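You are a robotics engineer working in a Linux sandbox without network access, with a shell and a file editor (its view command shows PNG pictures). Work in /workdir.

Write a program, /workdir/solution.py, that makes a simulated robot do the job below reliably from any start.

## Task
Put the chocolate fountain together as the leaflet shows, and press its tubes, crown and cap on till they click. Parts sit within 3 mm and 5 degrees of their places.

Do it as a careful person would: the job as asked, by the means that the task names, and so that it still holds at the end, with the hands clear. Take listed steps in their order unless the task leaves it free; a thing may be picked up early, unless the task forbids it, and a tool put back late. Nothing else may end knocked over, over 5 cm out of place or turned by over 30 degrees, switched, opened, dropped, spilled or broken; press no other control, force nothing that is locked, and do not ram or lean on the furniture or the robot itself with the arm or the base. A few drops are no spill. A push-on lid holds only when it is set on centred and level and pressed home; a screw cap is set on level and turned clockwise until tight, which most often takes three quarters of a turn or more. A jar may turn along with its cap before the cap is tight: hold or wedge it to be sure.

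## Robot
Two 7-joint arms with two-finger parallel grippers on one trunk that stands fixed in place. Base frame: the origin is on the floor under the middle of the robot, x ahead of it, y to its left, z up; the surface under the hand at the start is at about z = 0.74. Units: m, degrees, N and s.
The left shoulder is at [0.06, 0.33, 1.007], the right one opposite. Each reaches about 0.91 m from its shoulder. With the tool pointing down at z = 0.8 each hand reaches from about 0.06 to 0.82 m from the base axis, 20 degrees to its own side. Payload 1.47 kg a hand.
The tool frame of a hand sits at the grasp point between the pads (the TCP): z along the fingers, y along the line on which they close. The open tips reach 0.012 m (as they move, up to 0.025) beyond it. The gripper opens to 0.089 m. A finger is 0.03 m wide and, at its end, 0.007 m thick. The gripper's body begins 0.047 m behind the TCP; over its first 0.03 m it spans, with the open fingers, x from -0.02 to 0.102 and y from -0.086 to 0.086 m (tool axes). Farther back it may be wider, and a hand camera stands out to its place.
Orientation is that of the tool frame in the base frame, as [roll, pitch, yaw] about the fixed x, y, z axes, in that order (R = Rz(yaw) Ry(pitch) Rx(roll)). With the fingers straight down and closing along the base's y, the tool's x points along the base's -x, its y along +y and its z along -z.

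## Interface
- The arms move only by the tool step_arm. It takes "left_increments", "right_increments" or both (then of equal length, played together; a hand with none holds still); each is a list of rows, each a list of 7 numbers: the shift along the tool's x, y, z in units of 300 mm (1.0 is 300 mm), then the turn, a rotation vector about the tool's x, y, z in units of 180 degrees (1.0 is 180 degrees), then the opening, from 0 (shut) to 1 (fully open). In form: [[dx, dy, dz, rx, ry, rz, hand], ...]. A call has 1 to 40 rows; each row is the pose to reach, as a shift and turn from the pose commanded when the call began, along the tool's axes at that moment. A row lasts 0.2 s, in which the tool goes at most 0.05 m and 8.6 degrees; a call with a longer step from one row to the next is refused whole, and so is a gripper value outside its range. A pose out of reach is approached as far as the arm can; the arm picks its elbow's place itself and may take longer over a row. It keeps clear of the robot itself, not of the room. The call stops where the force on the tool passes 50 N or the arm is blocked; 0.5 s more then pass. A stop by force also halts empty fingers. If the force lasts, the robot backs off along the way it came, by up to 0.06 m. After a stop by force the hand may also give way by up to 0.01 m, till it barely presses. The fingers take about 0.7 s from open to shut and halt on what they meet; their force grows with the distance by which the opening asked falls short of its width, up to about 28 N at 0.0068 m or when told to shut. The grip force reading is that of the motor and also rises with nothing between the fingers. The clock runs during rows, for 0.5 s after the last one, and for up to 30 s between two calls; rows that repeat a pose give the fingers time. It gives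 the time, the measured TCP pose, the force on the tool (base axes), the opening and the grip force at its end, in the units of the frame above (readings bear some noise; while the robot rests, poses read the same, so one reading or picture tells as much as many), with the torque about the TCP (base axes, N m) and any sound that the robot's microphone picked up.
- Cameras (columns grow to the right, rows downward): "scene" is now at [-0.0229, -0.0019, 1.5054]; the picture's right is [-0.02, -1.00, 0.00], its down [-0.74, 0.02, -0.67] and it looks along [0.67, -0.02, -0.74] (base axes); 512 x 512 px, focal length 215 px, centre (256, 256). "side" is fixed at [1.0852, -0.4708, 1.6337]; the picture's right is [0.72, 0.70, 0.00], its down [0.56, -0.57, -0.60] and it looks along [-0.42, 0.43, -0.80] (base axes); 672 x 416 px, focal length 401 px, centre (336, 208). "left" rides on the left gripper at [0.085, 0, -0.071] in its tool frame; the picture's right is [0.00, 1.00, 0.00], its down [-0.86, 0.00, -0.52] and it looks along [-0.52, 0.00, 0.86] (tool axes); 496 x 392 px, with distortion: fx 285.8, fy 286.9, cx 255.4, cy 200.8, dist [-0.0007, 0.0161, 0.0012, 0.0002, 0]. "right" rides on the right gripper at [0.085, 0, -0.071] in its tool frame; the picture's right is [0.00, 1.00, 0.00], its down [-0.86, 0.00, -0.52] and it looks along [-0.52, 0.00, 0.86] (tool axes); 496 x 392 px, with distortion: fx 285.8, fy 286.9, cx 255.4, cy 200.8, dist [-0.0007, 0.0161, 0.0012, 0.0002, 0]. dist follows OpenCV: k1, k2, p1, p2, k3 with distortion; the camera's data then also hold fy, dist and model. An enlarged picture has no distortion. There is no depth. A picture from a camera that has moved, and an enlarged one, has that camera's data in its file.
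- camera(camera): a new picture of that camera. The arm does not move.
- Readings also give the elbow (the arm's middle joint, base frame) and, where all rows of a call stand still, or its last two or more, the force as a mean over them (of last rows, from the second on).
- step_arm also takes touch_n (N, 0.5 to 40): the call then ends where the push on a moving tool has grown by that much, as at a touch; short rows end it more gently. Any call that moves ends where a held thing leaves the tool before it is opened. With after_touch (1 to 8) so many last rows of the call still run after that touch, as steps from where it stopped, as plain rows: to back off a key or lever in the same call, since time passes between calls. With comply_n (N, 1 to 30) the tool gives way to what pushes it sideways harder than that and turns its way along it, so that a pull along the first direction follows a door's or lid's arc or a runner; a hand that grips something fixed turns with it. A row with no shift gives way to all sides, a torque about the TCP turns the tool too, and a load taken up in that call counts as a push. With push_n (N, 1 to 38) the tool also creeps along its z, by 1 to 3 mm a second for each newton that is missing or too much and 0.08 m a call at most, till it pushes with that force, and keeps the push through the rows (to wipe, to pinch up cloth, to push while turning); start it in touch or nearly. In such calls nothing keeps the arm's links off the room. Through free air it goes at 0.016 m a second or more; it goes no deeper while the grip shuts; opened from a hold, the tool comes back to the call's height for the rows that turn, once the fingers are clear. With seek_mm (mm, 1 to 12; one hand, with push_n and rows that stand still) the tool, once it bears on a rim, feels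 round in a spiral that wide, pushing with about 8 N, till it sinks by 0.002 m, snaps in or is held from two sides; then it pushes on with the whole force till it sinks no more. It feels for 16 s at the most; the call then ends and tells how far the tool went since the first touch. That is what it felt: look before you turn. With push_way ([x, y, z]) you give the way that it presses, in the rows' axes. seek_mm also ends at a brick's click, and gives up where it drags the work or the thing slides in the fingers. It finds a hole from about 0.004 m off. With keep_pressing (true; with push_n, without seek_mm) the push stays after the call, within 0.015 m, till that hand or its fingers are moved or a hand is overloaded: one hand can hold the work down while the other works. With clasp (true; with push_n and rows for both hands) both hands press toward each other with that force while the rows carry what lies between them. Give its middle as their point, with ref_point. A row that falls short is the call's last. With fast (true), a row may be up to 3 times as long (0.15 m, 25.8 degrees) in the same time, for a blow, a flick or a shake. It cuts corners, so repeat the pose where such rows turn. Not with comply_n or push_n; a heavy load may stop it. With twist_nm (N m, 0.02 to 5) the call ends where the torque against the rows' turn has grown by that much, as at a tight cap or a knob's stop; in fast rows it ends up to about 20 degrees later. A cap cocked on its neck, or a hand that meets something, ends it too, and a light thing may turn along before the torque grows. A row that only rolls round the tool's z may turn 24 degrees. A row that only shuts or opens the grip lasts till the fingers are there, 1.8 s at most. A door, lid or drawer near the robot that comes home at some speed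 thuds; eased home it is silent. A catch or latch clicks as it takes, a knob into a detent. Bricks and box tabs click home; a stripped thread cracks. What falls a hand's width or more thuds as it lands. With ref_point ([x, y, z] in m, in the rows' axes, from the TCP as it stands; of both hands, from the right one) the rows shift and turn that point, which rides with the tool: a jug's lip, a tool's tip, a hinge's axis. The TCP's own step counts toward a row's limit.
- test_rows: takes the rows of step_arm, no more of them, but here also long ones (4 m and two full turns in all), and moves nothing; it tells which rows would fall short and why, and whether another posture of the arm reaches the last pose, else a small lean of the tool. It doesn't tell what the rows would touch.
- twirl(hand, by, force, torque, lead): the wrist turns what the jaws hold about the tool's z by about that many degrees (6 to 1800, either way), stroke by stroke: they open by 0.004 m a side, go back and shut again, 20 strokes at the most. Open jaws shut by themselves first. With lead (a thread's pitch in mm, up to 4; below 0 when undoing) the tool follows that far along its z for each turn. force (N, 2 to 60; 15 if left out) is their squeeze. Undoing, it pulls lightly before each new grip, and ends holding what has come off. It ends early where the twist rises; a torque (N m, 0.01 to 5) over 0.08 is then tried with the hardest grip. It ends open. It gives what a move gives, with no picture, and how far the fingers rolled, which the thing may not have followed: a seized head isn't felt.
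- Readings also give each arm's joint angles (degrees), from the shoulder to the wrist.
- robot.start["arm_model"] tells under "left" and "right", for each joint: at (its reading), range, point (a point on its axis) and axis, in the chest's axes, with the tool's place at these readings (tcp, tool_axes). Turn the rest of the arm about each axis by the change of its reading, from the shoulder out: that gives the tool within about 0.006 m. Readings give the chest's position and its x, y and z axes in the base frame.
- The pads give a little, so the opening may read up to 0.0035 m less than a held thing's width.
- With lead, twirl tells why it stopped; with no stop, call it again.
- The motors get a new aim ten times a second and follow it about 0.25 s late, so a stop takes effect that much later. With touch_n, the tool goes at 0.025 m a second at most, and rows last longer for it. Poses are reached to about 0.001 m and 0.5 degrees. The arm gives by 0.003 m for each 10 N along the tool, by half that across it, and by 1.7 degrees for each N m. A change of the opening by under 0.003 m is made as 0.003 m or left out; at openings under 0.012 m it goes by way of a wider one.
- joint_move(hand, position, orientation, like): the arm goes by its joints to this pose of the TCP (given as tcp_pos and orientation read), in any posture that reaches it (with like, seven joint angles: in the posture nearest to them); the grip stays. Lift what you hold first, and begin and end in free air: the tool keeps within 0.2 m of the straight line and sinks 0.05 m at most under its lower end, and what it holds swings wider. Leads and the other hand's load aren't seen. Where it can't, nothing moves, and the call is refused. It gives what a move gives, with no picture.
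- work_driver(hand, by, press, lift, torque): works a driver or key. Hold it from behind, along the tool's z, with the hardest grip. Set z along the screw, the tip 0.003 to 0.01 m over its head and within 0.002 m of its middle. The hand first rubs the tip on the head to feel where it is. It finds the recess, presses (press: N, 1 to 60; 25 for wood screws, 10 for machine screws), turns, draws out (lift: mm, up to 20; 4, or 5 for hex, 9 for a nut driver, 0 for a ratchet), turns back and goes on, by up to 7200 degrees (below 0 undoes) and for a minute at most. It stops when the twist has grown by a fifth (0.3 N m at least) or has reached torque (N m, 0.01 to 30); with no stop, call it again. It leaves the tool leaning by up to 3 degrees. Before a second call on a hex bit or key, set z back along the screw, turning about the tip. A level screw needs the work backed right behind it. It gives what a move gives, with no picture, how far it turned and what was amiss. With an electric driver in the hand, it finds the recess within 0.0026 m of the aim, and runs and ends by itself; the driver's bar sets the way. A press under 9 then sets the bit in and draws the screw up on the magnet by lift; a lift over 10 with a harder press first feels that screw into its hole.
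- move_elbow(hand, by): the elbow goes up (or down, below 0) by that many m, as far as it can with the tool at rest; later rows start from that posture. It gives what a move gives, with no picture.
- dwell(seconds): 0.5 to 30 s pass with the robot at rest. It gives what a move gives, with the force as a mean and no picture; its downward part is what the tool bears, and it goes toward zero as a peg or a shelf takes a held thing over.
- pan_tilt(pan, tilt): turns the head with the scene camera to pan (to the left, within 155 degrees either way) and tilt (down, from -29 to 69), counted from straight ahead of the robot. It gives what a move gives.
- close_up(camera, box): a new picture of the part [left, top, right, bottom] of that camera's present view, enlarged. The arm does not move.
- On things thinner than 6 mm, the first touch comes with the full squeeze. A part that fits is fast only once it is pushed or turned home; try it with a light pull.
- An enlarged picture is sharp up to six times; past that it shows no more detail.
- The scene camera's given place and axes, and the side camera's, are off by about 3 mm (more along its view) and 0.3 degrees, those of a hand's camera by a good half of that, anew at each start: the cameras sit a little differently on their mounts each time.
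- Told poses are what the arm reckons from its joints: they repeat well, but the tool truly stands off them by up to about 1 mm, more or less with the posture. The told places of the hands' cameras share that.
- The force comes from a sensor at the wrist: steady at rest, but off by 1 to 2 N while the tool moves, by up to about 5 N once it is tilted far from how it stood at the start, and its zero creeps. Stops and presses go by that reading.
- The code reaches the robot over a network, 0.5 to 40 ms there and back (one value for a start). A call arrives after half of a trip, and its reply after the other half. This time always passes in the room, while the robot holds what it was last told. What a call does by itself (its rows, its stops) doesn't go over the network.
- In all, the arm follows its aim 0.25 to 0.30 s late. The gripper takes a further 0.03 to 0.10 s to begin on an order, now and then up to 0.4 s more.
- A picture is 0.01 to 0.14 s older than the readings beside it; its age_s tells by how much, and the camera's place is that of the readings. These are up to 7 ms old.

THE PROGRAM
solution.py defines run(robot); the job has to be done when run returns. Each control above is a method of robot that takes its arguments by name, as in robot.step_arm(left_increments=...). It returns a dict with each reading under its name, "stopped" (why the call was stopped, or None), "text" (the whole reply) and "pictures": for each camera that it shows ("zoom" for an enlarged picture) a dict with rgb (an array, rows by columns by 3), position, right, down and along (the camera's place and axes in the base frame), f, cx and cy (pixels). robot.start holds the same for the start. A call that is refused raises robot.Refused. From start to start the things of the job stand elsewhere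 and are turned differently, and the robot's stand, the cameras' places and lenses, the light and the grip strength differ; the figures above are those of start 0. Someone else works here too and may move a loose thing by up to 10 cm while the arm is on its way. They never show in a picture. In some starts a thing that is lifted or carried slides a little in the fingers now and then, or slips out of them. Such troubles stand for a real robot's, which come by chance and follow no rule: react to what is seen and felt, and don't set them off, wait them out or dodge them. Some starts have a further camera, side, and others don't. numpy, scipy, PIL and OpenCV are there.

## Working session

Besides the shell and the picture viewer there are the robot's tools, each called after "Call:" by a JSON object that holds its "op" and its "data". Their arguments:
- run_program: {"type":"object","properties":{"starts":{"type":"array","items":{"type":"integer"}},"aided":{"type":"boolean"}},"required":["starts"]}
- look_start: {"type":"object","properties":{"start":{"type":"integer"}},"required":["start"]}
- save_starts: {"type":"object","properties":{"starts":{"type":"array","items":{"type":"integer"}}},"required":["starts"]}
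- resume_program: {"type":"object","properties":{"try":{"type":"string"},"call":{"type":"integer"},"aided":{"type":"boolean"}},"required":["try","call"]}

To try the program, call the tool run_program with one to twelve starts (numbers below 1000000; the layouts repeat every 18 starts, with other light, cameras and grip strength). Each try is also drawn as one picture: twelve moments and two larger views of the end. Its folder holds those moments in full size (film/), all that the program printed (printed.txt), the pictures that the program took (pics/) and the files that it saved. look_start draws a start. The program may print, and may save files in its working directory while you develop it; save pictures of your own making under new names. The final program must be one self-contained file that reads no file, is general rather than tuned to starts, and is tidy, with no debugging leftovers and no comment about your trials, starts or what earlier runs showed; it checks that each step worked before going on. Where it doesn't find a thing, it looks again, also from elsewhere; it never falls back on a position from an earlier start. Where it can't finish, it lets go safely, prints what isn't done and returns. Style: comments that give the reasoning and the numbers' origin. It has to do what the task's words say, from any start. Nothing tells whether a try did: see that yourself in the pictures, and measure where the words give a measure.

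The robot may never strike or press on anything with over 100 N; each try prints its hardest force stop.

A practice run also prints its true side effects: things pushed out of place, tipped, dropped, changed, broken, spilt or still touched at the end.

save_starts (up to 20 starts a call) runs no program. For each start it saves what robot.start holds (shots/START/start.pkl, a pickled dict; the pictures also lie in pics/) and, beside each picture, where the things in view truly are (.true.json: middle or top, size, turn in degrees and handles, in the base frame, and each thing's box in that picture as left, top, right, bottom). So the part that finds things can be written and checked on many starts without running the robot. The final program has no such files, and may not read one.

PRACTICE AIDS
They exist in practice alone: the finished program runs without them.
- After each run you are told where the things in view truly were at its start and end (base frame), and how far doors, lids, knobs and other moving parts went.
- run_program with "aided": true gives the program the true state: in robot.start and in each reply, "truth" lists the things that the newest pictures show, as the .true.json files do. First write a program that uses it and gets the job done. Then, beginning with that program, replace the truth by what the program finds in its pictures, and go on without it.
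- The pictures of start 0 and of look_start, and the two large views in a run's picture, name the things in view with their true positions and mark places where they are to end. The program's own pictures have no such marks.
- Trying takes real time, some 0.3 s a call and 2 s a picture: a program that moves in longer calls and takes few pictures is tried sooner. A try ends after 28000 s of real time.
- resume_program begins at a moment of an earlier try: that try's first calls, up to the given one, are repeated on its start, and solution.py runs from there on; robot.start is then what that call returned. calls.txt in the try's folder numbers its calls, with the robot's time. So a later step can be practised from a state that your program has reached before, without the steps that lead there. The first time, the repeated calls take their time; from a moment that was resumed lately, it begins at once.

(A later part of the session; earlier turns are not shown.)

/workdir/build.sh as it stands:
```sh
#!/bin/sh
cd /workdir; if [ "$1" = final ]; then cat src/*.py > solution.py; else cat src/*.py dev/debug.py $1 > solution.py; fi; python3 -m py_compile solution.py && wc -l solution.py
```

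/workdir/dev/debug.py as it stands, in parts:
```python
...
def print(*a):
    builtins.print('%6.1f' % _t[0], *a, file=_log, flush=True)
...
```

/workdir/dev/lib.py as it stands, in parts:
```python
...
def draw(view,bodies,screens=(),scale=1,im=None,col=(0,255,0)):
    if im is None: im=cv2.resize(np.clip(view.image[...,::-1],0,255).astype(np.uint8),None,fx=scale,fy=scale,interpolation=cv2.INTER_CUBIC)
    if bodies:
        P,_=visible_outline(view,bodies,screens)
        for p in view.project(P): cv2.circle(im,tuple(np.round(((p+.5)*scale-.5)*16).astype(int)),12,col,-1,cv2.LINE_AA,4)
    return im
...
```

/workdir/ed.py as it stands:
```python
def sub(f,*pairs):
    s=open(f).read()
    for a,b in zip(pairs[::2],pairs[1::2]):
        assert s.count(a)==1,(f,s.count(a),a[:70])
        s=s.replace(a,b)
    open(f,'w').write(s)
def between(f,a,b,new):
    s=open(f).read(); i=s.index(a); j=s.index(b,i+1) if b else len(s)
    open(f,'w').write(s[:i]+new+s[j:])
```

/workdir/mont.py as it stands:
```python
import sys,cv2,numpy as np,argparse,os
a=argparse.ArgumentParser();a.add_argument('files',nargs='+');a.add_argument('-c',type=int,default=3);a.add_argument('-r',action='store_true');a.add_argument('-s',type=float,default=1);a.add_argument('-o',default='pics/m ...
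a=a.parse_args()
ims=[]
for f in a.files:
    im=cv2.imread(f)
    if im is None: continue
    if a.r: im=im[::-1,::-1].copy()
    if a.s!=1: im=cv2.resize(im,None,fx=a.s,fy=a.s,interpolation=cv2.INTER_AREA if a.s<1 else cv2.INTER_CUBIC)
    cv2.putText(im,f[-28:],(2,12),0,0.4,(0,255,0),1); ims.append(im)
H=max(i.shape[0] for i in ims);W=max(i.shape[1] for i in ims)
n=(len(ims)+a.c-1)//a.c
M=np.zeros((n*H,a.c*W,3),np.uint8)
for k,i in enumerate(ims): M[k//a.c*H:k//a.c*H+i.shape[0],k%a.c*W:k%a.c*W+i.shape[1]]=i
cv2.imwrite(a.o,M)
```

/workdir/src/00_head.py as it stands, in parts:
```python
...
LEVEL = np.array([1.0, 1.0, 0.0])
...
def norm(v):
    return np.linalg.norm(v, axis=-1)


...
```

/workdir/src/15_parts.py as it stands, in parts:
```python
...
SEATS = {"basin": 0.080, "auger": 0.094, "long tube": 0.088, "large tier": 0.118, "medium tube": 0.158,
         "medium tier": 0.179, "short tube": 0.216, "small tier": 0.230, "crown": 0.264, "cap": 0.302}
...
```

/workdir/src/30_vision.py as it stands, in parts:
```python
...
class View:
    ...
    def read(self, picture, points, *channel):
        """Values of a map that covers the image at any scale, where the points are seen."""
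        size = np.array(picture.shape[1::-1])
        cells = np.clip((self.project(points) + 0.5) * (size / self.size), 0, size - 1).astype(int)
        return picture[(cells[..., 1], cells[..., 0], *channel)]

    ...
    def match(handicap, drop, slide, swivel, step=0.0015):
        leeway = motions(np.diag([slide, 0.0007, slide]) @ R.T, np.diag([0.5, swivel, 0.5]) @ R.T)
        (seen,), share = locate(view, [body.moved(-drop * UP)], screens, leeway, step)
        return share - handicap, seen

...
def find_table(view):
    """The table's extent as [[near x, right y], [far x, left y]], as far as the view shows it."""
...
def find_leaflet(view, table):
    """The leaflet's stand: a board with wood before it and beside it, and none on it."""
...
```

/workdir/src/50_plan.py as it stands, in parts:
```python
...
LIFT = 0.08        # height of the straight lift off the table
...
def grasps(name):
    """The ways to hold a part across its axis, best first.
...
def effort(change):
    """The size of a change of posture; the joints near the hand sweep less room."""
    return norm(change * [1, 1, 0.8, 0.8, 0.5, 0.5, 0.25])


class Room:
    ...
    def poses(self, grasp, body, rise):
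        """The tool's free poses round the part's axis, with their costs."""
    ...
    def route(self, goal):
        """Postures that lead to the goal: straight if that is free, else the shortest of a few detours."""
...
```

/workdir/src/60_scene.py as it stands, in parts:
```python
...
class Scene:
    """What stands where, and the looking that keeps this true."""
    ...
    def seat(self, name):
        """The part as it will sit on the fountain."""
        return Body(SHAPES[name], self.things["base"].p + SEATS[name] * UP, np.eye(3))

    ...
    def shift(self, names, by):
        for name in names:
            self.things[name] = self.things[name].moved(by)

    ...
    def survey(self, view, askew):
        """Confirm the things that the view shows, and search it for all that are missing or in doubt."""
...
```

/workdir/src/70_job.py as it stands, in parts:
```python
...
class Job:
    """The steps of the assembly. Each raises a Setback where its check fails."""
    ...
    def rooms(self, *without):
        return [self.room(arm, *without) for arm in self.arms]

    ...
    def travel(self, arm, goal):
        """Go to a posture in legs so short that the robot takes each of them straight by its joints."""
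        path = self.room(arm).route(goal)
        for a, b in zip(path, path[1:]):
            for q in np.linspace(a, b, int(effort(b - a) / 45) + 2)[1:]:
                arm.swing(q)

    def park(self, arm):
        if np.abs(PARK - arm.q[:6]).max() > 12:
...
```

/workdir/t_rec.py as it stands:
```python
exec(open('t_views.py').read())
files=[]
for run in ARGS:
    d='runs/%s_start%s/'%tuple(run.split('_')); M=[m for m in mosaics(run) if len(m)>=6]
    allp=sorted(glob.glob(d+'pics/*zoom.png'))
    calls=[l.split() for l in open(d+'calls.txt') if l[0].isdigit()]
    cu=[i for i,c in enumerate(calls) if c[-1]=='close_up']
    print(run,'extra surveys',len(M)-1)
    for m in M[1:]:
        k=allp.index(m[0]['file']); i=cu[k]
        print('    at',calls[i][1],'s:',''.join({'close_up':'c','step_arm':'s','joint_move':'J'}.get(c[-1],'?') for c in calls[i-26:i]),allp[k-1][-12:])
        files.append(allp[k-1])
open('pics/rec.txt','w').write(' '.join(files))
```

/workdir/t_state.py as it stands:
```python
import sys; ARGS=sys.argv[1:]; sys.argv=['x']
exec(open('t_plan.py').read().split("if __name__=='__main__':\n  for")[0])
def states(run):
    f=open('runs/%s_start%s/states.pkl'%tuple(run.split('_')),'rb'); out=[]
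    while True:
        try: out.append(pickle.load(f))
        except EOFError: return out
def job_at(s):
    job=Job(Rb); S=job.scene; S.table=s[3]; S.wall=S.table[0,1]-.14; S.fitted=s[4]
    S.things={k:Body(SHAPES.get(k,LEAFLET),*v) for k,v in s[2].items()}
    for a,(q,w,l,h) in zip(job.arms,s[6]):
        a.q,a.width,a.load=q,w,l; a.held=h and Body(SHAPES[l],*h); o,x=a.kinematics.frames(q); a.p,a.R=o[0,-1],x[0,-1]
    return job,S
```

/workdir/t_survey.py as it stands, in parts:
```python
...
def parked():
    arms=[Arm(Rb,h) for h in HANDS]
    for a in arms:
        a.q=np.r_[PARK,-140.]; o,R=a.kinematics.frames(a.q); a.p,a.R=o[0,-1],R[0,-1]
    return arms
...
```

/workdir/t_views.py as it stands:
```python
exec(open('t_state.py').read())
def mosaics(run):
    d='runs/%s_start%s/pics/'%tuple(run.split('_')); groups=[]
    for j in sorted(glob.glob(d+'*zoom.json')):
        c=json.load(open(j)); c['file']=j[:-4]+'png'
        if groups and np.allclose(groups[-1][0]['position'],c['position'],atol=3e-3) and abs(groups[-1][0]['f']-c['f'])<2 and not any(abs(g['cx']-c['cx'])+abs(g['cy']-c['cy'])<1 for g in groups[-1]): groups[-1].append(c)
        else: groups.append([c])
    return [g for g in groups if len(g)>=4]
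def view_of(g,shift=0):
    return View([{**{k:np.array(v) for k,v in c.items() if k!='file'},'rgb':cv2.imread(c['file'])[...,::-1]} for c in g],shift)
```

View /workdir/runs/037_start318/film.png

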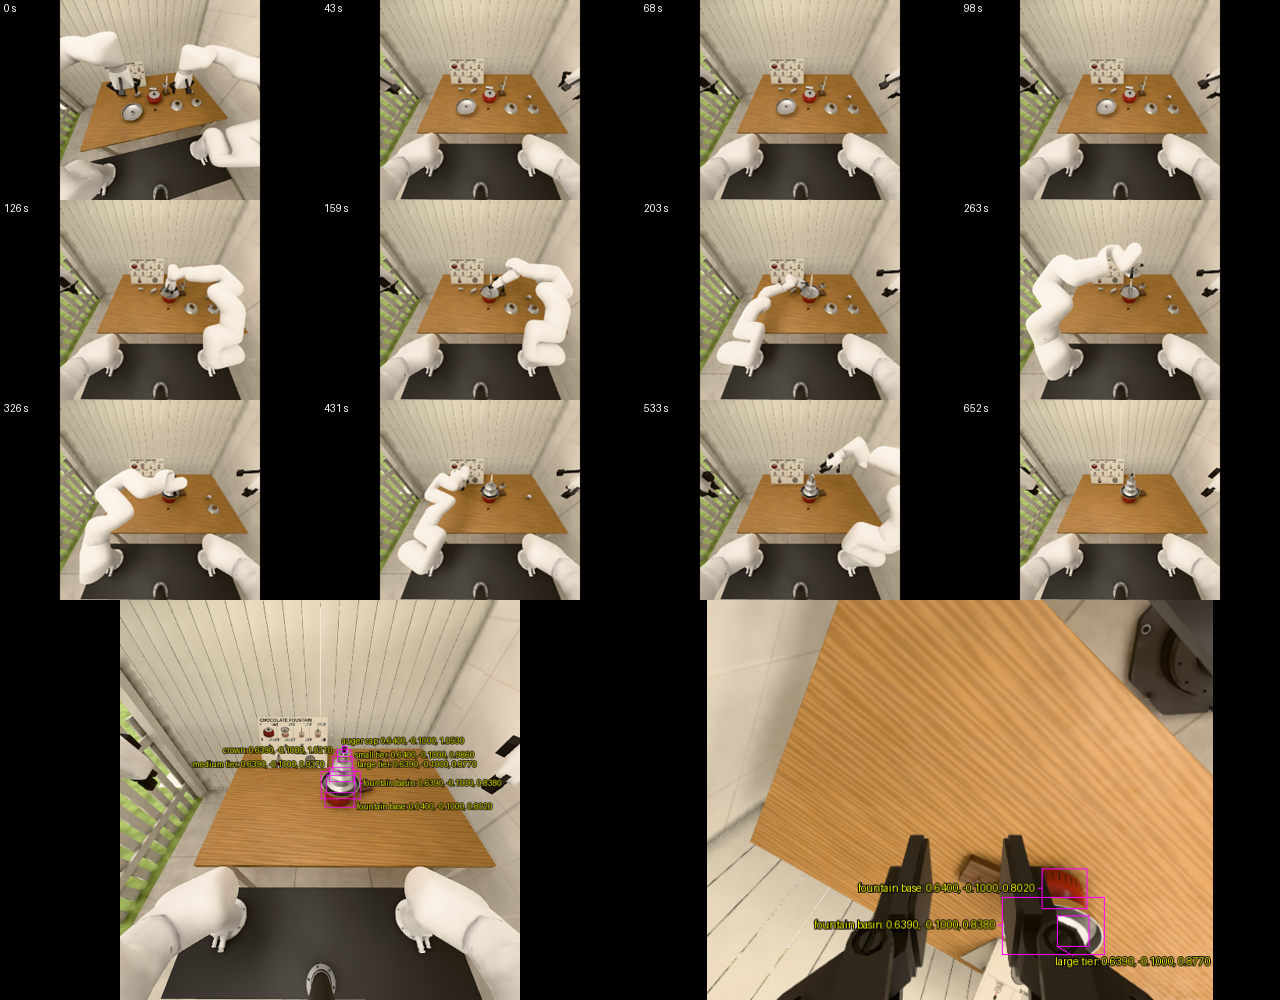

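View /workdir/pics/m.png

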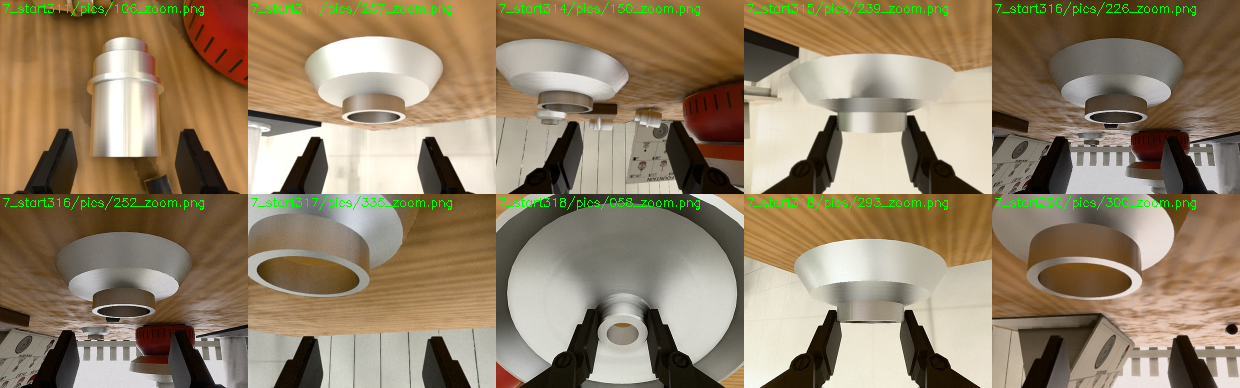

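Call:
{"op": "run_program", "data": {"starts": [4021,15302,27783,38464,51145,66726,70307,123458,250009,404040,612341,888882]}}

```text
start 4021: the program ran to its end; ended at 549 s after 393 calls; force stops 0; side effects: none; picture: runs/038_start4021/film.png
truly, at the start (base frame, m): fountain base middle [0.422, 0.047, 0.802], turned 89.0 degrees; fountain basin middle [0.537, 0.282, 0.758], turned 83.0 degrees; auger middle [0.598, -0.125, 0.873], turned -127.0 degrees; large tier middle [0.347, -0.244, 0.759], turned 176.0 degrees; medium tier middle [0.437, -0.436, 0.757], turned -114.0 degrees; small tier middle [0.762, -0.094, 0.756], turned 68.0 degrees; long tower tube middle [0.613, 0.055, 0.768], turned 154.0 degrees; medium tower tube middle [0.719, 0.174, 0.766], turned 7.0 degrees; short tower tube middle [0.738, 0.379, 0.762], turned 59.0 degrees; crown middle [0.712, -0.405, 0.756], turned -68.0 degrees; auger cap middle [0.508, -0.098, 0.749], turned 16.0 degrees; auger stand middle [0.598, -0.125, 0.766], turned -127.0 degrees
truly, at the end (base frame, m): fountain base middle [0.422, 0.047, 0.802], turned 89.0 degrees; fountain basin middle [0.422, 0.048, 0.838], turned 33.0 degrees; auger middle [0.422, 0.047, 0.944], turned -158.0 degrees; large tier middle [0.423, 0.048, 0.877], turned 157.0 degrees; medium tier middle [0.423, 0.048, 0.937], turned -84.0 degrees; small tier middle [0.423, 0.048, 0.986], turned 128.0 degrees; long tower tube middle [0.422, 0.048, 0.87], turned -59.0 degrees; medium tower tube middle [0.422, 0.048, 0.934], turned 49.0 degrees; short tower tube middle [0.422, 0.048, 0.987], turned 89.0 degrees; crown middle [0.422, 0.048, 1.021], turned -18.0 degrees; auger cap middle [0.422, 0.047, 1.053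], turned -90.0 degrees
The fountain is together.

start 15302: the program ran to its end; ended at 521 s after 379 calls; force stops 0; side effects: none; picture: runs/038_start15302/film.png
truly, at the start (base frame, m): fountain base middle [0.418, 0.179, 0.802], turned 157.0 degrees; fountain basin middle [0.617, 0.456, 0.758], turned -91.0 degrees; auger middle [0.621, -0.124, 0.873], turned -91.0 degrees; large tier middle [0.431, -0.057, 0.759], turned -112.0 degrees; medium tier middle [0.442, -0.249, 0.757], turned -8.0 degrees; small tier middle [0.863, -0.145, 0.756], turned 29.0 degrees; long tower tube middle [0.798, 0.053, 0.768], turned -32.0 degrees; medium tower tube middle [0.593, 0.259, 0.766], turned 33.0 degrees; short tower tube middle [0.716, 0.264, 0.762], turned 151.0 degrees; crown middle [0.571, -0.414, 0.756], turned 127.0 degrees; auger cap middle [0.591, 0.053, 0.749], turned 159.0 degrees; auger stand middle [0.621, -0.124, 0.766], turned -91.0 degrees
truly, at the end (base frame, m): fountain base middle [0.418, 0.179, 0.802], turned 157.0 degrees; fountain basin middle [0.418, 0.178, 0.838], turned -111.0 degrees; auger middle [0.418, 0.179, 0.944], turned -19.0 degrees; large tier middle [0.418, 0.179, 0.877], turned -112.0 degrees; medium tier middle [0.418, 0.179, 0.937], turned 2.0 degrees; small tier middle [0.418, 0.178, 0.986], turned 99.0 degrees; long tower tube middle [0.418, 0.178, 0.87], turned 31.0 degrees; medium tower tube middle [0.418, 0.178, 0.934], turned 68.0 degrees; short tower tube middle [0.418, 0.178, 0.987], turned -106.0 degrees; crown middle [0.418, 0.178, 1.021], turned 167.0 degrees; auger cap middle [0.418, 0.179, 1.053], turned -50.0 degrees
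The fountain is together.

start 27783: the program ran to its end; ended at 427 s after 331 calls; force stops 0; side effects: none; picture: runs/038_start27783/film.png
truly, at the start (base frame, m): fountain base middle [0.688, -0.09, 0.802], turned 98.0 degrees; fountain basin middle [0.508, 0.22, 0.758], turned -170.0 degrees; auger middle [0.728, -0.265, 0.873], turned -86.0 degrees; large tier middle [0.336, -0.166, 0.759], turned -142.0 degrees; medium tier middle [0.351, -0.446, 0.757], turned -161.0 degrees; small tier middle [0.826, -0.557, 0.756], turned -9.0 degrees; long tower tube middle [0.474, 0.035, 0.768], turned 168.0 degrees; medium tower tube middle [0.511, -0.125, 0.766], turned -135.0 degrees; short tower tube middle [0.73, 0.286, 0.762], turned -92.0 degrees; crown middle [0.584, -0.433, 0.756], turned 31.0 degrees; auger cap middle [0.636, 0.027, 0.749], turned -91.0 degrees
truly, at the end (base frame, m): fountain base middle [0.688, -0.09, 0.802], turned 98.0 degrees; fountain basin middle [0.687, -0.09, 0.838], turned 149.0 degrees; auger middle [0.688, -0.09, 0.944], turned -76.0 degrees; large tier middle [0.688, -0.09, 0.877], turned -102.0 degrees; medium tier middle [0.687, -0.09, 0.937], turned -51.0 degrees; small tier middle [0.826, -0.557, 0.756], turned -9.0 degrees; long tower tube middle [0.687, -0.09, 0.87], turned -168.0 degrees; medium tower tube middle [0.687, -0.09, 0.934], turned 160.0 degrees; short tower tube middle [0.826, -0.071, 0.762], turned -75.0 degrees; crown middle [0.584, -0.433, 0.756], turned 31.0 degrees; auger cap middle [0.636, 0.027, 0.749], turned -91.0 degrees
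Stopped: there is no way to take hold of the short tube.
Not done: short tube, small tier, crown, cap.

start 38464: the program ran to its end; ended at 627 s after 484 calls; force stops 0; side effects: none; picture: runs/038_start38464/film.png
truly, at the start (base frame, m): fountain base middle [0.378, 0.063, 0.802], turned 81.0 degrees; fountain basin middle [0.521, 0.348, 0.758], turned -95.0 degrees; auger middle [0.696, -0.104, 0.873], turned -89.0 degrees; large tier middle [0.483, -0.136, 0.759], turned 94.0 degrees; medium tier middle [0.522, -0.334, 0.757], turned -166.0 degrees; small tier middle [0.746, -0.309, 0.756], turned 102.0 degrees; long tower tube middle [0.801, 0.02, 0.768], turned 27.0 degrees; medium tower tube middle [0.697, 0.278, 0.766], turned 135.0 degrees; short tower tube middle [0.717, 0.467, 0.762], turned -40.0 degrees; crown middle [0.886, -0.089, 0.756], turned 95.0 degrees; auger cap middle [0.619, -0.049, 0.749], turned -77.0 degrees; auger stand middle [0.696, -0.104, 0.766], turned -89.0 degrees
truly, at the end (base frame, m): fountain base middle [0.378, 0.063, 0.802], turned 81.0 degrees; fountain basin middle [0.377, 0.064, 0.838], turned -135.0 degrees; auger middle [0.377, 0.064, 0.944], turned -88.0 degrees; large tier middle [0.377, 0.065, 0.877], turned 114.0 degrees; medium tier middle [0.378, 0.064, 0.937], turned -90.0 degrees; small tier middle [0.377, 0.064, 0.986], turned 141.0 degrees; long tower tube middle [0.377, 0.064, 0.87], turned -40.0 degrees; medium tower tube middle [0.377, 0.064, 0.934], turned 26.0 degrees; short tower tube middle [0.377, 0.064, 0.987], turned -27.0 degrees; crown middle [0.377, 0.064, 1.021], turned -133.0 degrees; auger cap middle [0.377, 0.064, 1.053], turned -142.0 degrees
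The fountain is together.

start 51145: the program ran to its end; ended at 711 s after 510 calls; force stops 0; side effects: none; picture: runs/038_start51145/film.png
truly, at the start (base frame, m): fountain base middle [0.422, 0.047, 0.802], turned 89.0 degrees; fountain basin middle [0.537, 0.282, 0.758], turned 83.0 degrees; auger middle [0.598, -0.125, 0.873], turned -127.0 degrees; large tier middle [0.347, -0.244, 0.759], turned 176.0 degrees; medium tier middle [0.437, -0.436, 0.757], turned -114.0 degrees; small tier middle [0.762, -0.094, 0.756], turned 68.0 degrees; long tower tube middle [0.613, 0.055, 0.768], turned 154.0 degrees; medium tower tube middle [0.719, 0.173, 0.766], turned 7.0 degrees; short tower tube middle [0.738, 0.378, 0.762], turned 59.0 degrees; crown middle [0.712, -0.406, 0.756], turned -69.0 degrees; auger cap middle [0.507, -0.099, 0.749], turned 16.0 degrees; auger stand middle [0.598, -0.125, 0.766], turned -127.0 degrees
truly, at the end (base frame, m): fountain base middle [0.422, 0.047, 0.802], turned 89.0 degrees; fountain basin middle [0.422, 0.048, 0.838], turned 31.0 degrees; auger middle [0.423, 0.047, 0.944], turned -102.0 degrees; large tier middle [0.422, 0.048, 0.877], turned 156.0 degrees; medium tier middle [0.422, 0.048, 0.937], turned 30.0 degrees; small tier middle [0.422, 0.047, 0.986], turned 127.0 degrees; long tower tube middle [0.422, 0.048, 0.87], turned -56.0 degrees; medium tower tube middle [0.422, 0.048, 0.934], turned 50.0 degrees; short tower tube middle [0.422, 0.048, 0.987], turned -23.0 degrees; crown middle [0.422, 0.048, 1.021], turned -159.0 degrees; auger cap middle [0.423, 0.047, 1.053], turned -90.0 degrees
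The fountain is together.

start 66726: the program ran to its end; ended at 714 s after 460 calls; force stops 0; side effects: none; picture: runs/038_start66726/film.png
truly, at the start (base frame, m): fountain base middle [0.497, 0.004, 0.802], turned 86.0 degrees; fountain basin middle [0.547, 0.324, 0.758], turned 26.0 degrees; auger middle [0.776, -0.171, 0.873], turned -127.0 degrees; large tier middle [0.606, -0.182, 0.759], turned -95.0 degrees; medium tier middle [0.449, -0.391, 0.757], turned 136.0 degrees; small tier middle [0.675, -0.34, 0.756], turned -98.0 degrees; long tower tube middle [0.781, 0.412, 0.768], turned 42.0 degrees; medium tower tube middle [0.676, 0.068, 0.766], turned 179.0 degrees; short tower tube middle [0.728, 0.183, 0.762], turned 151.0 degrees; crown middle [0.779, -0.407, 0.756], turned -84.0 degrees; auger cap middle [0.459, -0.106, 0.749], turned 175.0 degrees
truly, at the end (base frame, m): fountain base middle [0.497, 0.004, 0.802], turned 86.0 degrees; fountain basin middle [0.497, 0.005, 0.838], turned -11.0 degrees; auger middle [0.497, 0.004, 0.944], turned -114.0 degrees; large tier middle [0.497, 0.005, 0.877], turned -82.0 degrees; medium tier middle [0.497, 0.004, 0.937], turned 156.0 degrees; small tier middle [0.497, 0.004, 0.986], turned -57.0 degrees; long tower tube middle [0.497, 0.005, 0.87], turned 82.0 degrees; medium tower tube middle [0.497, 0.005, 0.934], turned 69.0 degrees; short tower tube middle [0.497, 0.005, 0.987], turned 45.0 degrees; crown middle [0.497, 0.005, 1.021], turned -23.0 degrees; auger cap middle [0.497, 0.004, 1.053], turned 69.0 degrees
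The fountain is together.

start 70307: the program ran to its end; ended at 606 s after 441 calls; force stops 0; side effects: none; picture: runs/038_start70307/film.png
truly, at the start (base frame, m): fountain base middle [0.478, -0.027, 0.802], turned 98.0 degrees; fountain basin middle [0.534, 0.279, 0.758], turned 82.0 degrees; auger middle [0.733, -0.177, 0.873], turned -106.0 degrees; large tier middle [0.494, -0.228, 0.759], turned 102.0 degrees; medium tier middle [0.441, -0.507, 0.757], turned 179.0 degrees; small tier middle [0.683, -0.35, 0.756], turned 83.0 degrees; long tower tube middle [0.635, -0.023, 0.768], turned -9.0 degrees; medium tower tube middle [0.761, 0.274, 0.766], turned -13.0 degrees; short tower tube middle [0.68, 0.073, 0.762], turned -5.0 degrees; crown middle [0.577, -0.363, 0.756], turned 79.0 degrees; auger cap middle [0.581, 0.118, 0.749], turned -138.0 degrees
truly, at the end (base frame, m): fountain base middle [0.478, -0.027, 0.802], turned 98.0 degrees; fountain basin middle [0.477, -0.028, 0.838], turned 46.0 degrees; auger middle [0.478, -0.027, 0.944], turned -106.0 degrees; large tier middle [0.477, -0.028, 0.877], turned 132.0 degrees; medium tier middle [0.478, -0.028, 0.937], turned -121.0 degrees; small tier middle [0.477, -0.028, 0.986], turned 125.0 degrees; long tower tube middle [0.477, -0.028, 0.87], turned -70.0 degrees; medium tower tube middle [0.477, -0.028, 0.934], turned 46.0 degrees; short tower tube middle [0.477, -0.028, 0.987], turned -105.0 degrees; crown middle [0.477, -0.028, 1.021], turned 100.0 degrees; auger cap middle [0.478, -0.027, 1.053], turned 60.0 degrees
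The fountain is together.

start 123458: the program ran to its end; ended at 607 s after 437 calls; force stops 0; side effects: none; picture: runs/038_start123458/film.png
truly, at the start (base frame, m): fountain base middle [0.511, -0.115, 0.802], turned 5.0 degrees; fountain basin middle [0.419, 0.133, 0.758], turned -139.0 degrees; auger middle [0.681, -0.265, 0.873], turned -70.0 degrees; large tier middle [0.499, -0.3, 0.759], turned 9.0 degrees; medium tier middle [0.417, -0.486, 0.757], turned -163.0 degrees; small tier middle [0.797, -0.186, 0.756], turned 2.0 degrees; long tower tube middle [0.755, -0.019, 0.768], turned 163.0 degrees; medium tower tube middle [0.648, -0.014, 0.766], turned -78.0 degrees; short tower tube middle [0.715, 0.233, 0.762], turned -127.0 degrees; crown middle [0.707, -0.405, 0.756], turned -93.0 degrees; auger cap middle [0.643, 0.066, 0.749], turned 100.0 degrees
truly, at the end (base frame, m): fountain base middle [0.511, -0.115, 0.802], turned 5.0 degrees; fountain basin middle [0.511, -0.115, 0.838], turned 171.0 degrees; auger middle [0.511, -0.115, 0.944], turned -55.0 degrees; large tier middle [0.511, -0.115, 0.877], turned 23.0 degrees; medium tier middle [0.511, -0.115, 0.937], turned -133.0 degrees; small tier middle [0.511, -0.115, 0.986], turned 33.0 degrees; long tower tube middle [0.511, -0.115, 0.87], turned -101.0 degrees; medium tower tube middle [0.511, -0.115, 0.934], turned 18.0 degrees; short tower tube middle [0.511, -0.115, 0.987], turned 35.0 degrees; crown middle [0.511, -0.115, 1.021], turned -52.0 degrees; auger cap middle [0.511, -0.115, 1.053], turned -3.0 degrees
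The fountain is together.

start 250009: the program ran to its end; ended at 522 s after 380 calls; force stops 0; side effects: none; picture: runs/038_start250009/film.png
truly, at the start (base frame, m): fountain base middle [0.422, 0.047, 0.802], turned 89.0 degrees; fountain basin middle [0.537, 0.282, 0.758], turned 83.0 degrees; auger middle [0.598, -0.125, 0.873], turned -127.0 degrees; large tier middle [0.347, -0.244, 0.759], turned 176.0 degrees; medium tier middle [0.437, -0.436, 0.757], turned -114.0 degrees; small tier middle [0.762, -0.094, 0.756], turned 68.0 degrees; long tower tube middle [0.613, 0.055, 0.768], turned 154.0 degrees; medium tower tube middle [0.719, 0.173, 0.766], turned 7.0 degrees; short tower tube middle [0.738, 0.378, 0.762], turned 59.0 degrees; crown middle [0.712, -0.406, 0.756], turned -69.0 degrees; auger cap middle [0.507, -0.099, 0.749], turned 16.0 degrees; auger stand middle [0.598, -0.125, 0.766], turned -127.0 degrees
truly, at the end (base frame, m): fountain base middle [0.422, 0.047, 0.802], turned 89.0 degrees; fountain basin middle [0.422, 0.048, 0.838], turned 23.0 degrees; auger middle [0.422, 0.047, 0.944], turned -77.0 degrees; large tier middle [0.421, 0.048, 0.877], turned 157.0 degrees; medium tier middle [0.422, 0.048, 0.937], turned -90.0 degrees; small tier middle [0.421, 0.048, 0.986], turned 128.0 degrees; long tower tube middle [0.422, 0.048, 0.87], turned -57.0 degrees; medium tower tube middle [0.422, 0.048, 0.934], turned 50.0 degrees; short tower tube middle [0.422, 0.048, 0.987], turned 93.0 degrees; crown middle [0.422, 0.048, 1.021], turned -18.0 degrees; auger cap middle [0.422, 0.047, 1.053], turned -80.0 degrees
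The fountain is together.

start 404040: the program ran to its end; ended at 599 s after 416 calls; force stops 0; side effects: none; picture: runs/038_start404040/film.png
truly, at the start (base frame, m): fountain base middle [0.64, -0.1, 0.802], turned -90.0 degrees; fountain basin middle [0.508, 0.147, 0.758], turned -75.0 degrees; auger middle [0.711, -0.252, 0.873], turned -74.0 degrees; large tier middle [0.502, -0.319, 0.759], turned 176.0 degrees; medium tier middle [0.492, -0.541, 0.757], turned -169.0 degrees; small tier middle [0.85, -0.28, 0.756], turned 11.0 degrees; long tower tube middle [0.782, -0.106, 0.768], turned -101.0 degrees; medium tower tube middle [0.733, 0.083, 0.766], turned -53.0 degrees; short tower tube middle [0.769, 0.238, 0.762], turned 9.0 degrees; crown middle [0.636, -0.535, 0.756], turned 150.0 degrees; auger cap middle [0.489, -0.078, 0.749], turned 128.0 degrees; auger stand middle [0.711, -0.252, 0.766], turned -74.0 degrees
truly, at the end (base frame, m): fountain base middle [0.64, -0.1, 0.802], turned -90.0 degrees; fountain basin middle [0.641, -0.1, 0.838], turned -106.0 degrees; auger middle [0.64, -0.1, 0.944], turned -65.0 degrees; large tier middle [0.641, -0.1, 0.877], turned 166.0 degrees; medium tier middle [0.641, -0.1, 0.937], turned -149.0 degrees; small tier middle [0.64, -0.1, 0.986], turned 52.0 degrees; long tower tube middle [0.641, -0.1, 0.87], turned -79.0 degrees; medium tower tube middle [0.641, -0.1, 0.934], turned -170.0 degrees; short tower tube middle [0.641, -0.1, 0.987], turned -2.0 degrees; crown middle [0.641, -0.1, 1.021], turned -178.0 degrees; auger cap middle [0.64, -0.1, 1.053], turned -90.0 degrees
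The fountain is together.

start 612341: the program ran to its end; ended at 652 s after 473 calls; force stops 0; side effects: none; picture: runs/038_start612341/film.png
truly, at the start (base frame, m): fountain base middle [0.478, -0.027, 0.802], turned 98.0 degrees; fountain basin middle [0.534, 0.279, 0.758], turned 82.0 degrees; auger middle [0.733, -0.177, 0.873], turned -106.0 degrees; large tier middle [0.494, -0.228, 0.759], turned 102.0 degrees; medium tier middle [0.441, -0.507, 0.757], turned 179.0 degrees; small tier middle [0.683, -0.35, 0.756], turned 83.0 degrees; long tower tube middle [0.635, -0.023, 0.768], turned -9.0 degrees; medium tower tube middle [0.761, 0.274, 0.766], turned -13.0 degrees; short tower tube middle [0.68, 0.073, 0.762], turned -5.0 degrees; crown middle [0.577, -0.363, 0.756], turned 79.0 degrees; auger cap middle [0.581, 0.118, 0.749], turned -138.0 degrees
truly, at the end (base frame, m): fountain base middle [0.478, -0.027, 0.802], turned 98.0 degrees; fountain basin middle [0.478, -0.028, 0.838], turned 22.0 degrees; auger middle [0.478, -0.028, 0.944], turned -101.0 degrees; large tier middle [0.478, -0.028, 0.877], turned 121.0 degrees; medium tier middle [0.478, -0.027, 0.937], turned -123.0 degrees; small tier middle [0.478, -0.028, 0.986], turned 125.0 degrees; long tower tube middle [0.478, -0.028, 0.87], turned -83.0 degrees; medium tower tube middle [0.478, -0.028, 0.934], turned 63.0 degrees; short tower tube middle [0.478, -0.028, 0.987], turned -102.0 degrees; crown middle [0.478, -0.028, 1.021], turned 101.0 degrees; auger cap middle [0.478, -0.028, 1.053], turned 60.0 degrees
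The fountain is together.

start 888882: the program ran to its end; ended at 650 s after 441 calls; force stops 0; side effects: none; picture: runs/038_start888882/film.png
truly, at the start (base frame, m): fountain base middle [0.565, 0.079, 0.802], turned -91.0 degrees; fountain basin middle [0.462, 0.346, 0.758], turned -179.0 degrees; auger middle [0.628, -0.098, 0.873], turned -107.0 degrees; large tier middle [0.373, -0.055, 0.759], turned 65.0 degrees; medium tier middle [0.593, -0.238, 0.757], turned 72.0 degrees; small tier middle [0.841, -0.181, 0.756], turned -31.0 degrees; long tower tube middle [0.723, 0.092, 0.768], turned 150.0 degrees; medium tower tube middle [0.635, 0.368, 0.766], turned -68.0 degrees; short tower tube middle [0.615, 0.259, 0.762], turned -143.0 degrees; crown middle [0.667, -0.38, 0.756], turned -123.0 degrees; auger cap middle [0.437, 0.127, 0.749], turned -67.0 degrees; auger stand middle [0.628, -0.098, 0.766], turned -107.0 degrees
truly, at the end (base frame, m): fountain base middle [0.565, 0.079, 0.802], turned -91.0 degrees; fountain basin middle [0.565, 0.079, 0.838], turned 144.0 degrees; auger middle [0.566, 0.079, 0.944], turned -91.0 degrees; large tier middle [0.565, 0.079, 0.877], turned 115.0 degrees; medium tier middle [0.565, 0.08, 0.937], turned 122.0 degrees; small tier middle [0.565, 0.08, 0.986], turned -20.0 degrees; long tower tube middle [0.565, 0.079, 0.87], turned -103.0 degrees; medium tower tube middle [0.565, 0.079, 0.934], turned -149.0 degrees; short tower tube middle [0.565, 0.079, 0.987], turned 98.0 degrees; crown middle [0.565, 0.079, 1.021], turned -63.0 degrees; auger cap middle [0.566, 0.079, 1.053], turned -154.0 degrees
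The fountain is together.
```

```bash
cd /workdir && cp solution.py dev/final_038.txt; python3 t_rec.py $(ls runs | grep ^038 | sed 's/start//') && python3 mont.py -c 6 -s 0.4 $(cat pics/rec.txt) && mkdir -p keep && cp -r runs/038_start27783 keep/
```

```text
038_123458 extra surveys 3
    at 207.5 s: sscsJJcJscsssscJJccsssssJJ 162_zoom.png
    at 227.3 s: ssssJJccccccccsJJccJscssJJ 187_zoom.png
    at 276.9 s: ccccccsJJJccJscssssssssJJJ 210_zoom.png
038_15302 extra surveys 0
038_250009 extra surveys 0
038_27783 extra surveys 7
    at 390.9 s: scJJJJsJJJcJscsssscJsssJJJ 293_zoom.png
    at 419.2 s: scJsssJJJccccccccsJJccccJJ 317_zoom.png
    at 420.8 s: JccccccccsJJccccJJcccccccc 327_zoom.png
    at 422.3 s: csJJccccJJcccccccccccccccc 335_zoom.png
    at 423.8 s: JJcccccccccccccccccccccccc 343_zoom.png
    at 425.4 s: cccccccccccccccccccccccccc 351_zoom.png
    at 426.9 s: cccccccccccccccccccccccccc 359_zoom.png
038_38464 extra surveys 3
    at 66.5 s: ccccccccsJJcJJcsJJcJscssJJ 038_zoom.png
    at 312.8 s: ssssscJJsJJcJscsssscJsssJJ 247_zoom.png
    at 492.1 s: sssscsJJJcJscsssscJJsssJJJ 406_zoom.png
038_4021 extra surveys 0
038_404040 extra surveys 0
038_51145 extra surveys 3
    at 283.6 s: sssssssssssscJJsJJcJscssJJ 230_zoom.png
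    at 357.3 s: sscJJJsJJJcJscsssscJsssJJJ 287_zoom.png
    at 527.6 s: cssssscsJJcJscsssscJsssJJJ 409_zoom.png
038_612341 extra surveys 3
    at 70.4 s: ccccccccsJJcJJcsJJcJscssJJ 039_zoom.png
    at 183.6 s: scJJJJsJJJccJscssssssssJJJ 137_zoom.png
    at 300.6 s: ssssssscsJJcJscssssssssJJJ 218_zoom.png
038_66726 extra surveys 1
    at 112.1 s: JJcJJcsJJJccJscssssssssJJJ 043_zoom.png
038_70307 extra surveys 2
    at 251.3 s: ssssssssscsJcJscssssssssJJ 164_zoom.png
    at 278.9 s: JccccccccsJJcJscssssssssJJ 191_zoom.png
038_888882 extra surveys 0
```

View /workdir/runs/038_start27783/film.png

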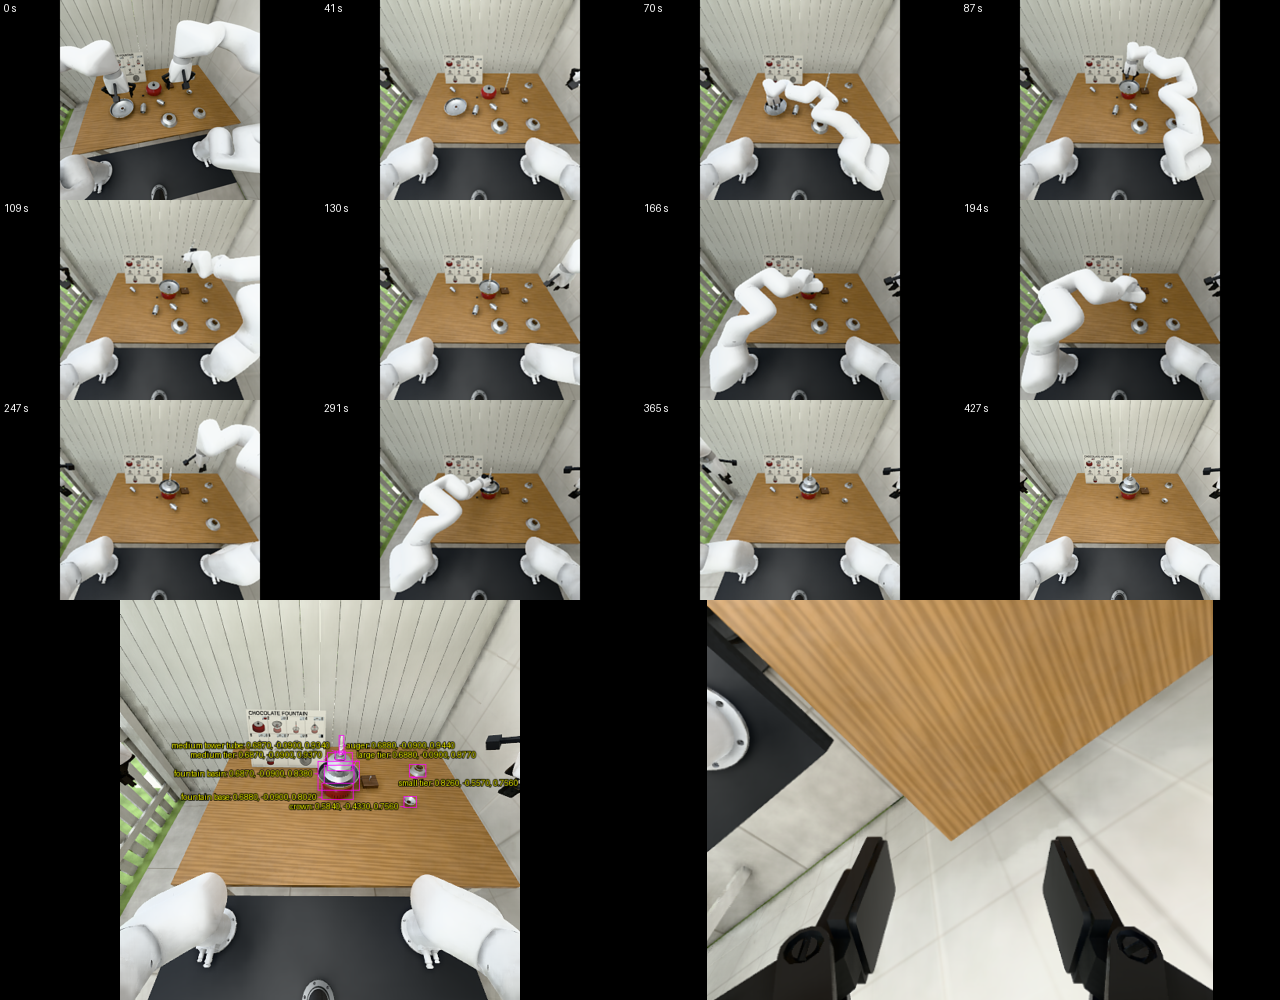

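View /workdir/pics/m.png

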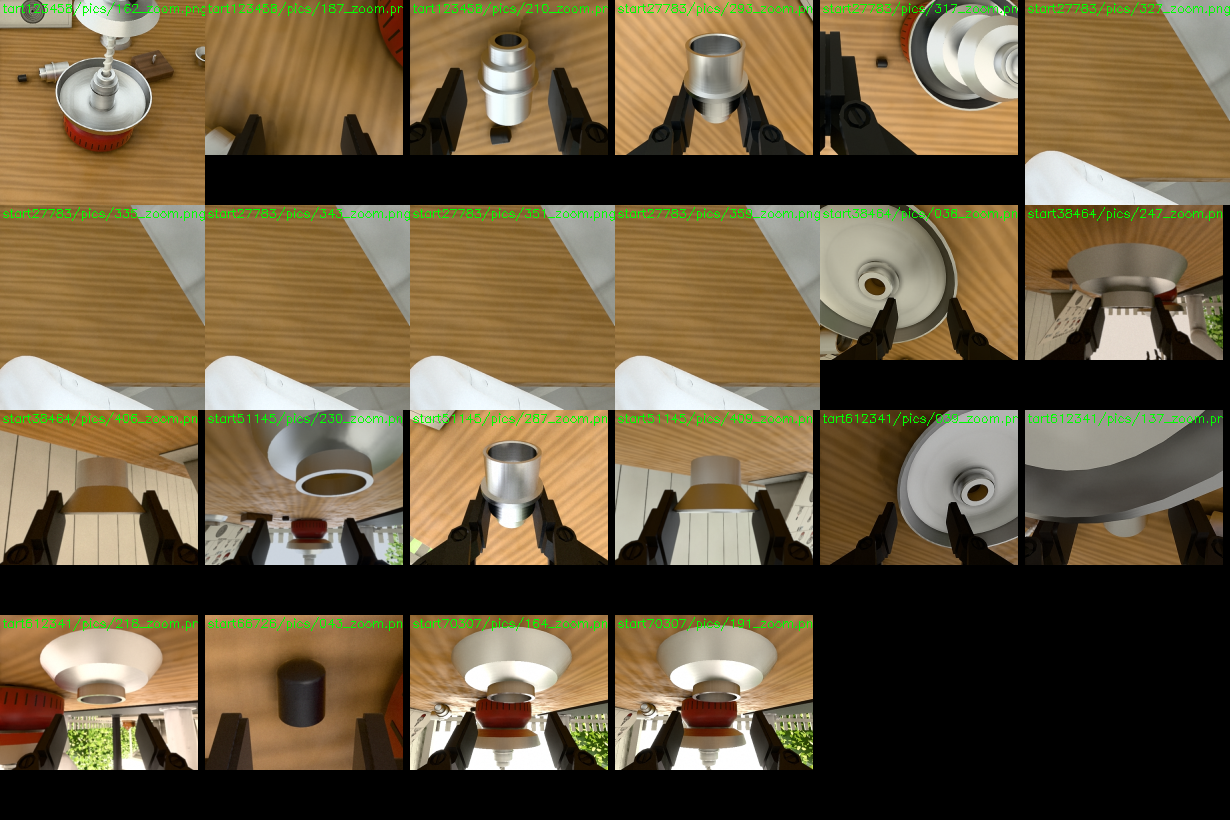

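```bash
cd /workdir && sed -n '255,266p' runs/038_start27783/calls.txt | tr '\n' '|'; echo; cat > t_speed.py <<'EOF'
import re,sys,numpy as np
rows=[]
for r in sys.argv[1:]:
    last={};t0=0;n0=0
    for l in open('runs/%s/log.txt'%r):
        m=re.match(r'\s*([\d.]+) #(\d+) (joint|step_) (\w) .*?p \[([^]]+)\]',l)
        if not m: continue
        t,n,p=float(m[1]),int(m[2]),np.array(m[5].split(),float)
        if m[3]=='joint' and m[4] in last and n==n0+1 and k0=='joint': rows.append((np.linalg.norm(p-last[m[4]]),t-t0))
        elif m[3]=='joint' and m[4] in last and np.linalg.norm(p-last[m[4]])<60: rows.append((np.linalg.norm(p-last[m[4]]),t-t0))
        last[m[4]]=p;t0=t;n0=n;k0=m[3]
rows=np.array(rows)
for a,b in ((0,10),(10,30),(30,60),(60,100),(100,150),(150,200),(200,300),(300,600)):
    s=rows[(rows[:,0]>=a)&(rows[:,0]<b)]
    if len(s): print(a,b,len(s),'time min/med %.1f %.1f'%(s[:,1].min(),np.median(s[:,1])),'mean speed %.0f mm/s'%np.median(s[:,0]/(s[:,1]-.5)))
EOF
python3 t_speed.py 035_start301 036_start302 036_start308
cat > t_reach.py <<'EOF'
exec(open('t_views.py').read())
M=mosaics('038_27783'); print([len(m) for m in M])
job=Job(Rb); job.arms=parked(); S=job.scene=Scene(Rb,job.arms)
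v=view_of(M[0]); S.table=find_table(v); S.wall=S.table[0,1]-.14; S.things['leaflet']=find_leaflet(v,S.table); S.survey(v,False)
e0=S.things['base'].centre-[.688,-.09,.802]; S.shift(list(S.things),-e0*LEVEL)
for n in list(SEATS)[:6]: S.things[n]=S.seat(n); S.fitted.append(n); S.shares[n]=1
del S.things['short tube']
S.survey(view_of(M[2]),True); b=S.things['short tube']; print(b.centre,b.axis,S.things['leaflet'].p,S.things['stand'].p,S.table)
pickle.dump((None,0,{n:(b.p,b.R) for n,b in S.things.items()},S.table,S.fitted,{},[(a.q,a.width,None,None) for a in job.arms]),open('keep/s27783.pkl','wb'))
cv2.imwrite('pics/d.jpg',draw(view_of(M[2]),list(S.things.values())))
for room in job.rooms('short tube'):
    n=[(round(np.degrees(np.arctan2(g.held.axis[0],-g.held.axis[2]))),len(room.poses(g,b,LIFT)[0])) for g in grasps('short tube')]
    print(room.arm.hand,[x for x in n if x[1]])
EOF
python3 t_reach.py
```

```text
255 375.3 s step_arm|256 377.1 s step_arm|257 378.5 s step_arm|258 380.4 s step_arm|259 380.4 s close_up|260 382.6 s joint_move|261 384.0 s step_arm|262 385.5 s step_arm|263 387.1 s step_arm|264 388.3 s joint_move|265 389.6 s joint_move|266 390.9 s joint_move|
0 10 35 time min/med 0.9 1.2 mean speed 4 mm/s
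10 30 1 time min/med 4.1 4.1 mean speed 4 mm/s
30 60 2 time min/med 1.2 1.9 mean speed 41 mm/s
60 100 9 time min/med 1.0 1.4 mean speed 89 mm/s
100 150 19 time min/med 1.0 1.3 mean speed 141 mm/s
150 200 40 time min/med 1.0 1.6 mean speed 166 mm/s
200 300 72 time min/med 1.0 1.5 mean speed 237 mm/s
300 600 11 time min/med 1.1 1.5 mean speed 349 mm/s
[8, 8, 4, 8, 8, 8, 8, 8, 8]
[ 0.822 -0.074  0.762] [-0.005  0.975 -0.223] [0.861 0.19  0.74 ] [ 0.726 -0.265  0.74 ] [[ 0.2  -0.74]
 [ 1.06  0.55]]
left []
right []
```

View /workdir/pics/d.jpg

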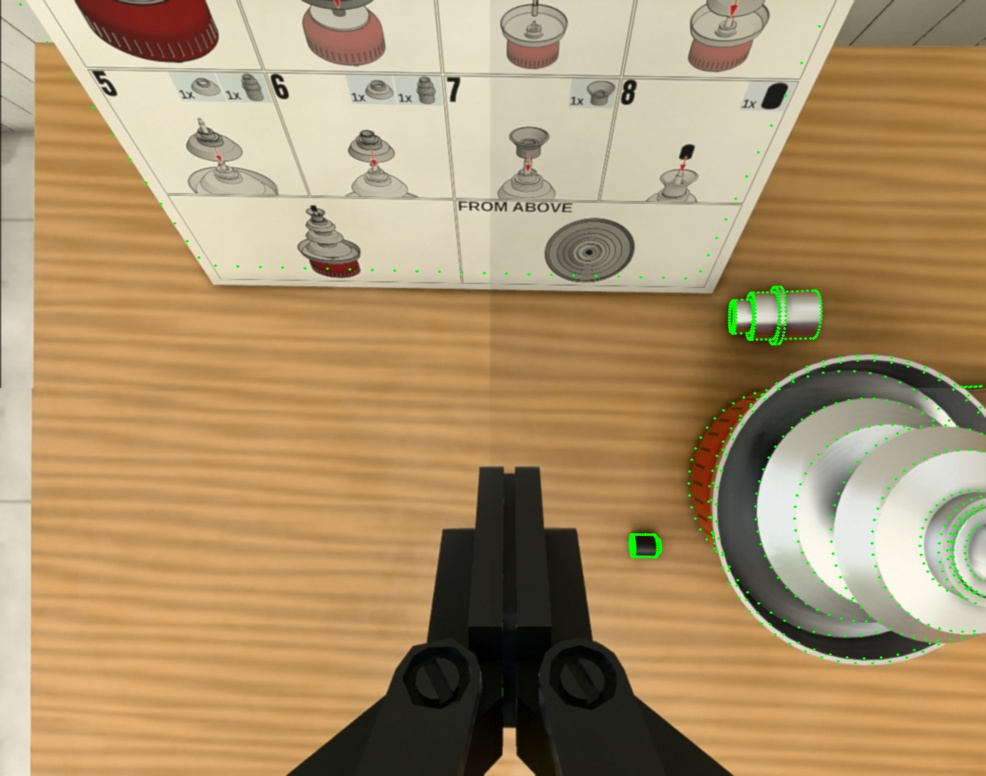

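```bash
cd /workdir && cat > e_.py <<'EOF'
from ed import *
sub('src/70_job.py', '''        path = self.room(arm).route(goal)
        for a, b in zip(path, path[1:]):
            for q in np.linspace(a, b, int(effort(b - a) / 45) + 2)[1:]:
''', '''        path = self.room(arm).route(goal)
        # Any leg takes about a second. A load goes some 5 cm in each, so that it isn't flung away if it slips.
        leg = 8 if arm.load else 45
        for a, b in zip(path, path[1:]):
            for q in np.linspace(a, b, int(effort(b - a) / leg) + 2)[1:]:
''')
EOF
python3 e_.py && ./build.sh
```

```text
1922 solution.py
```

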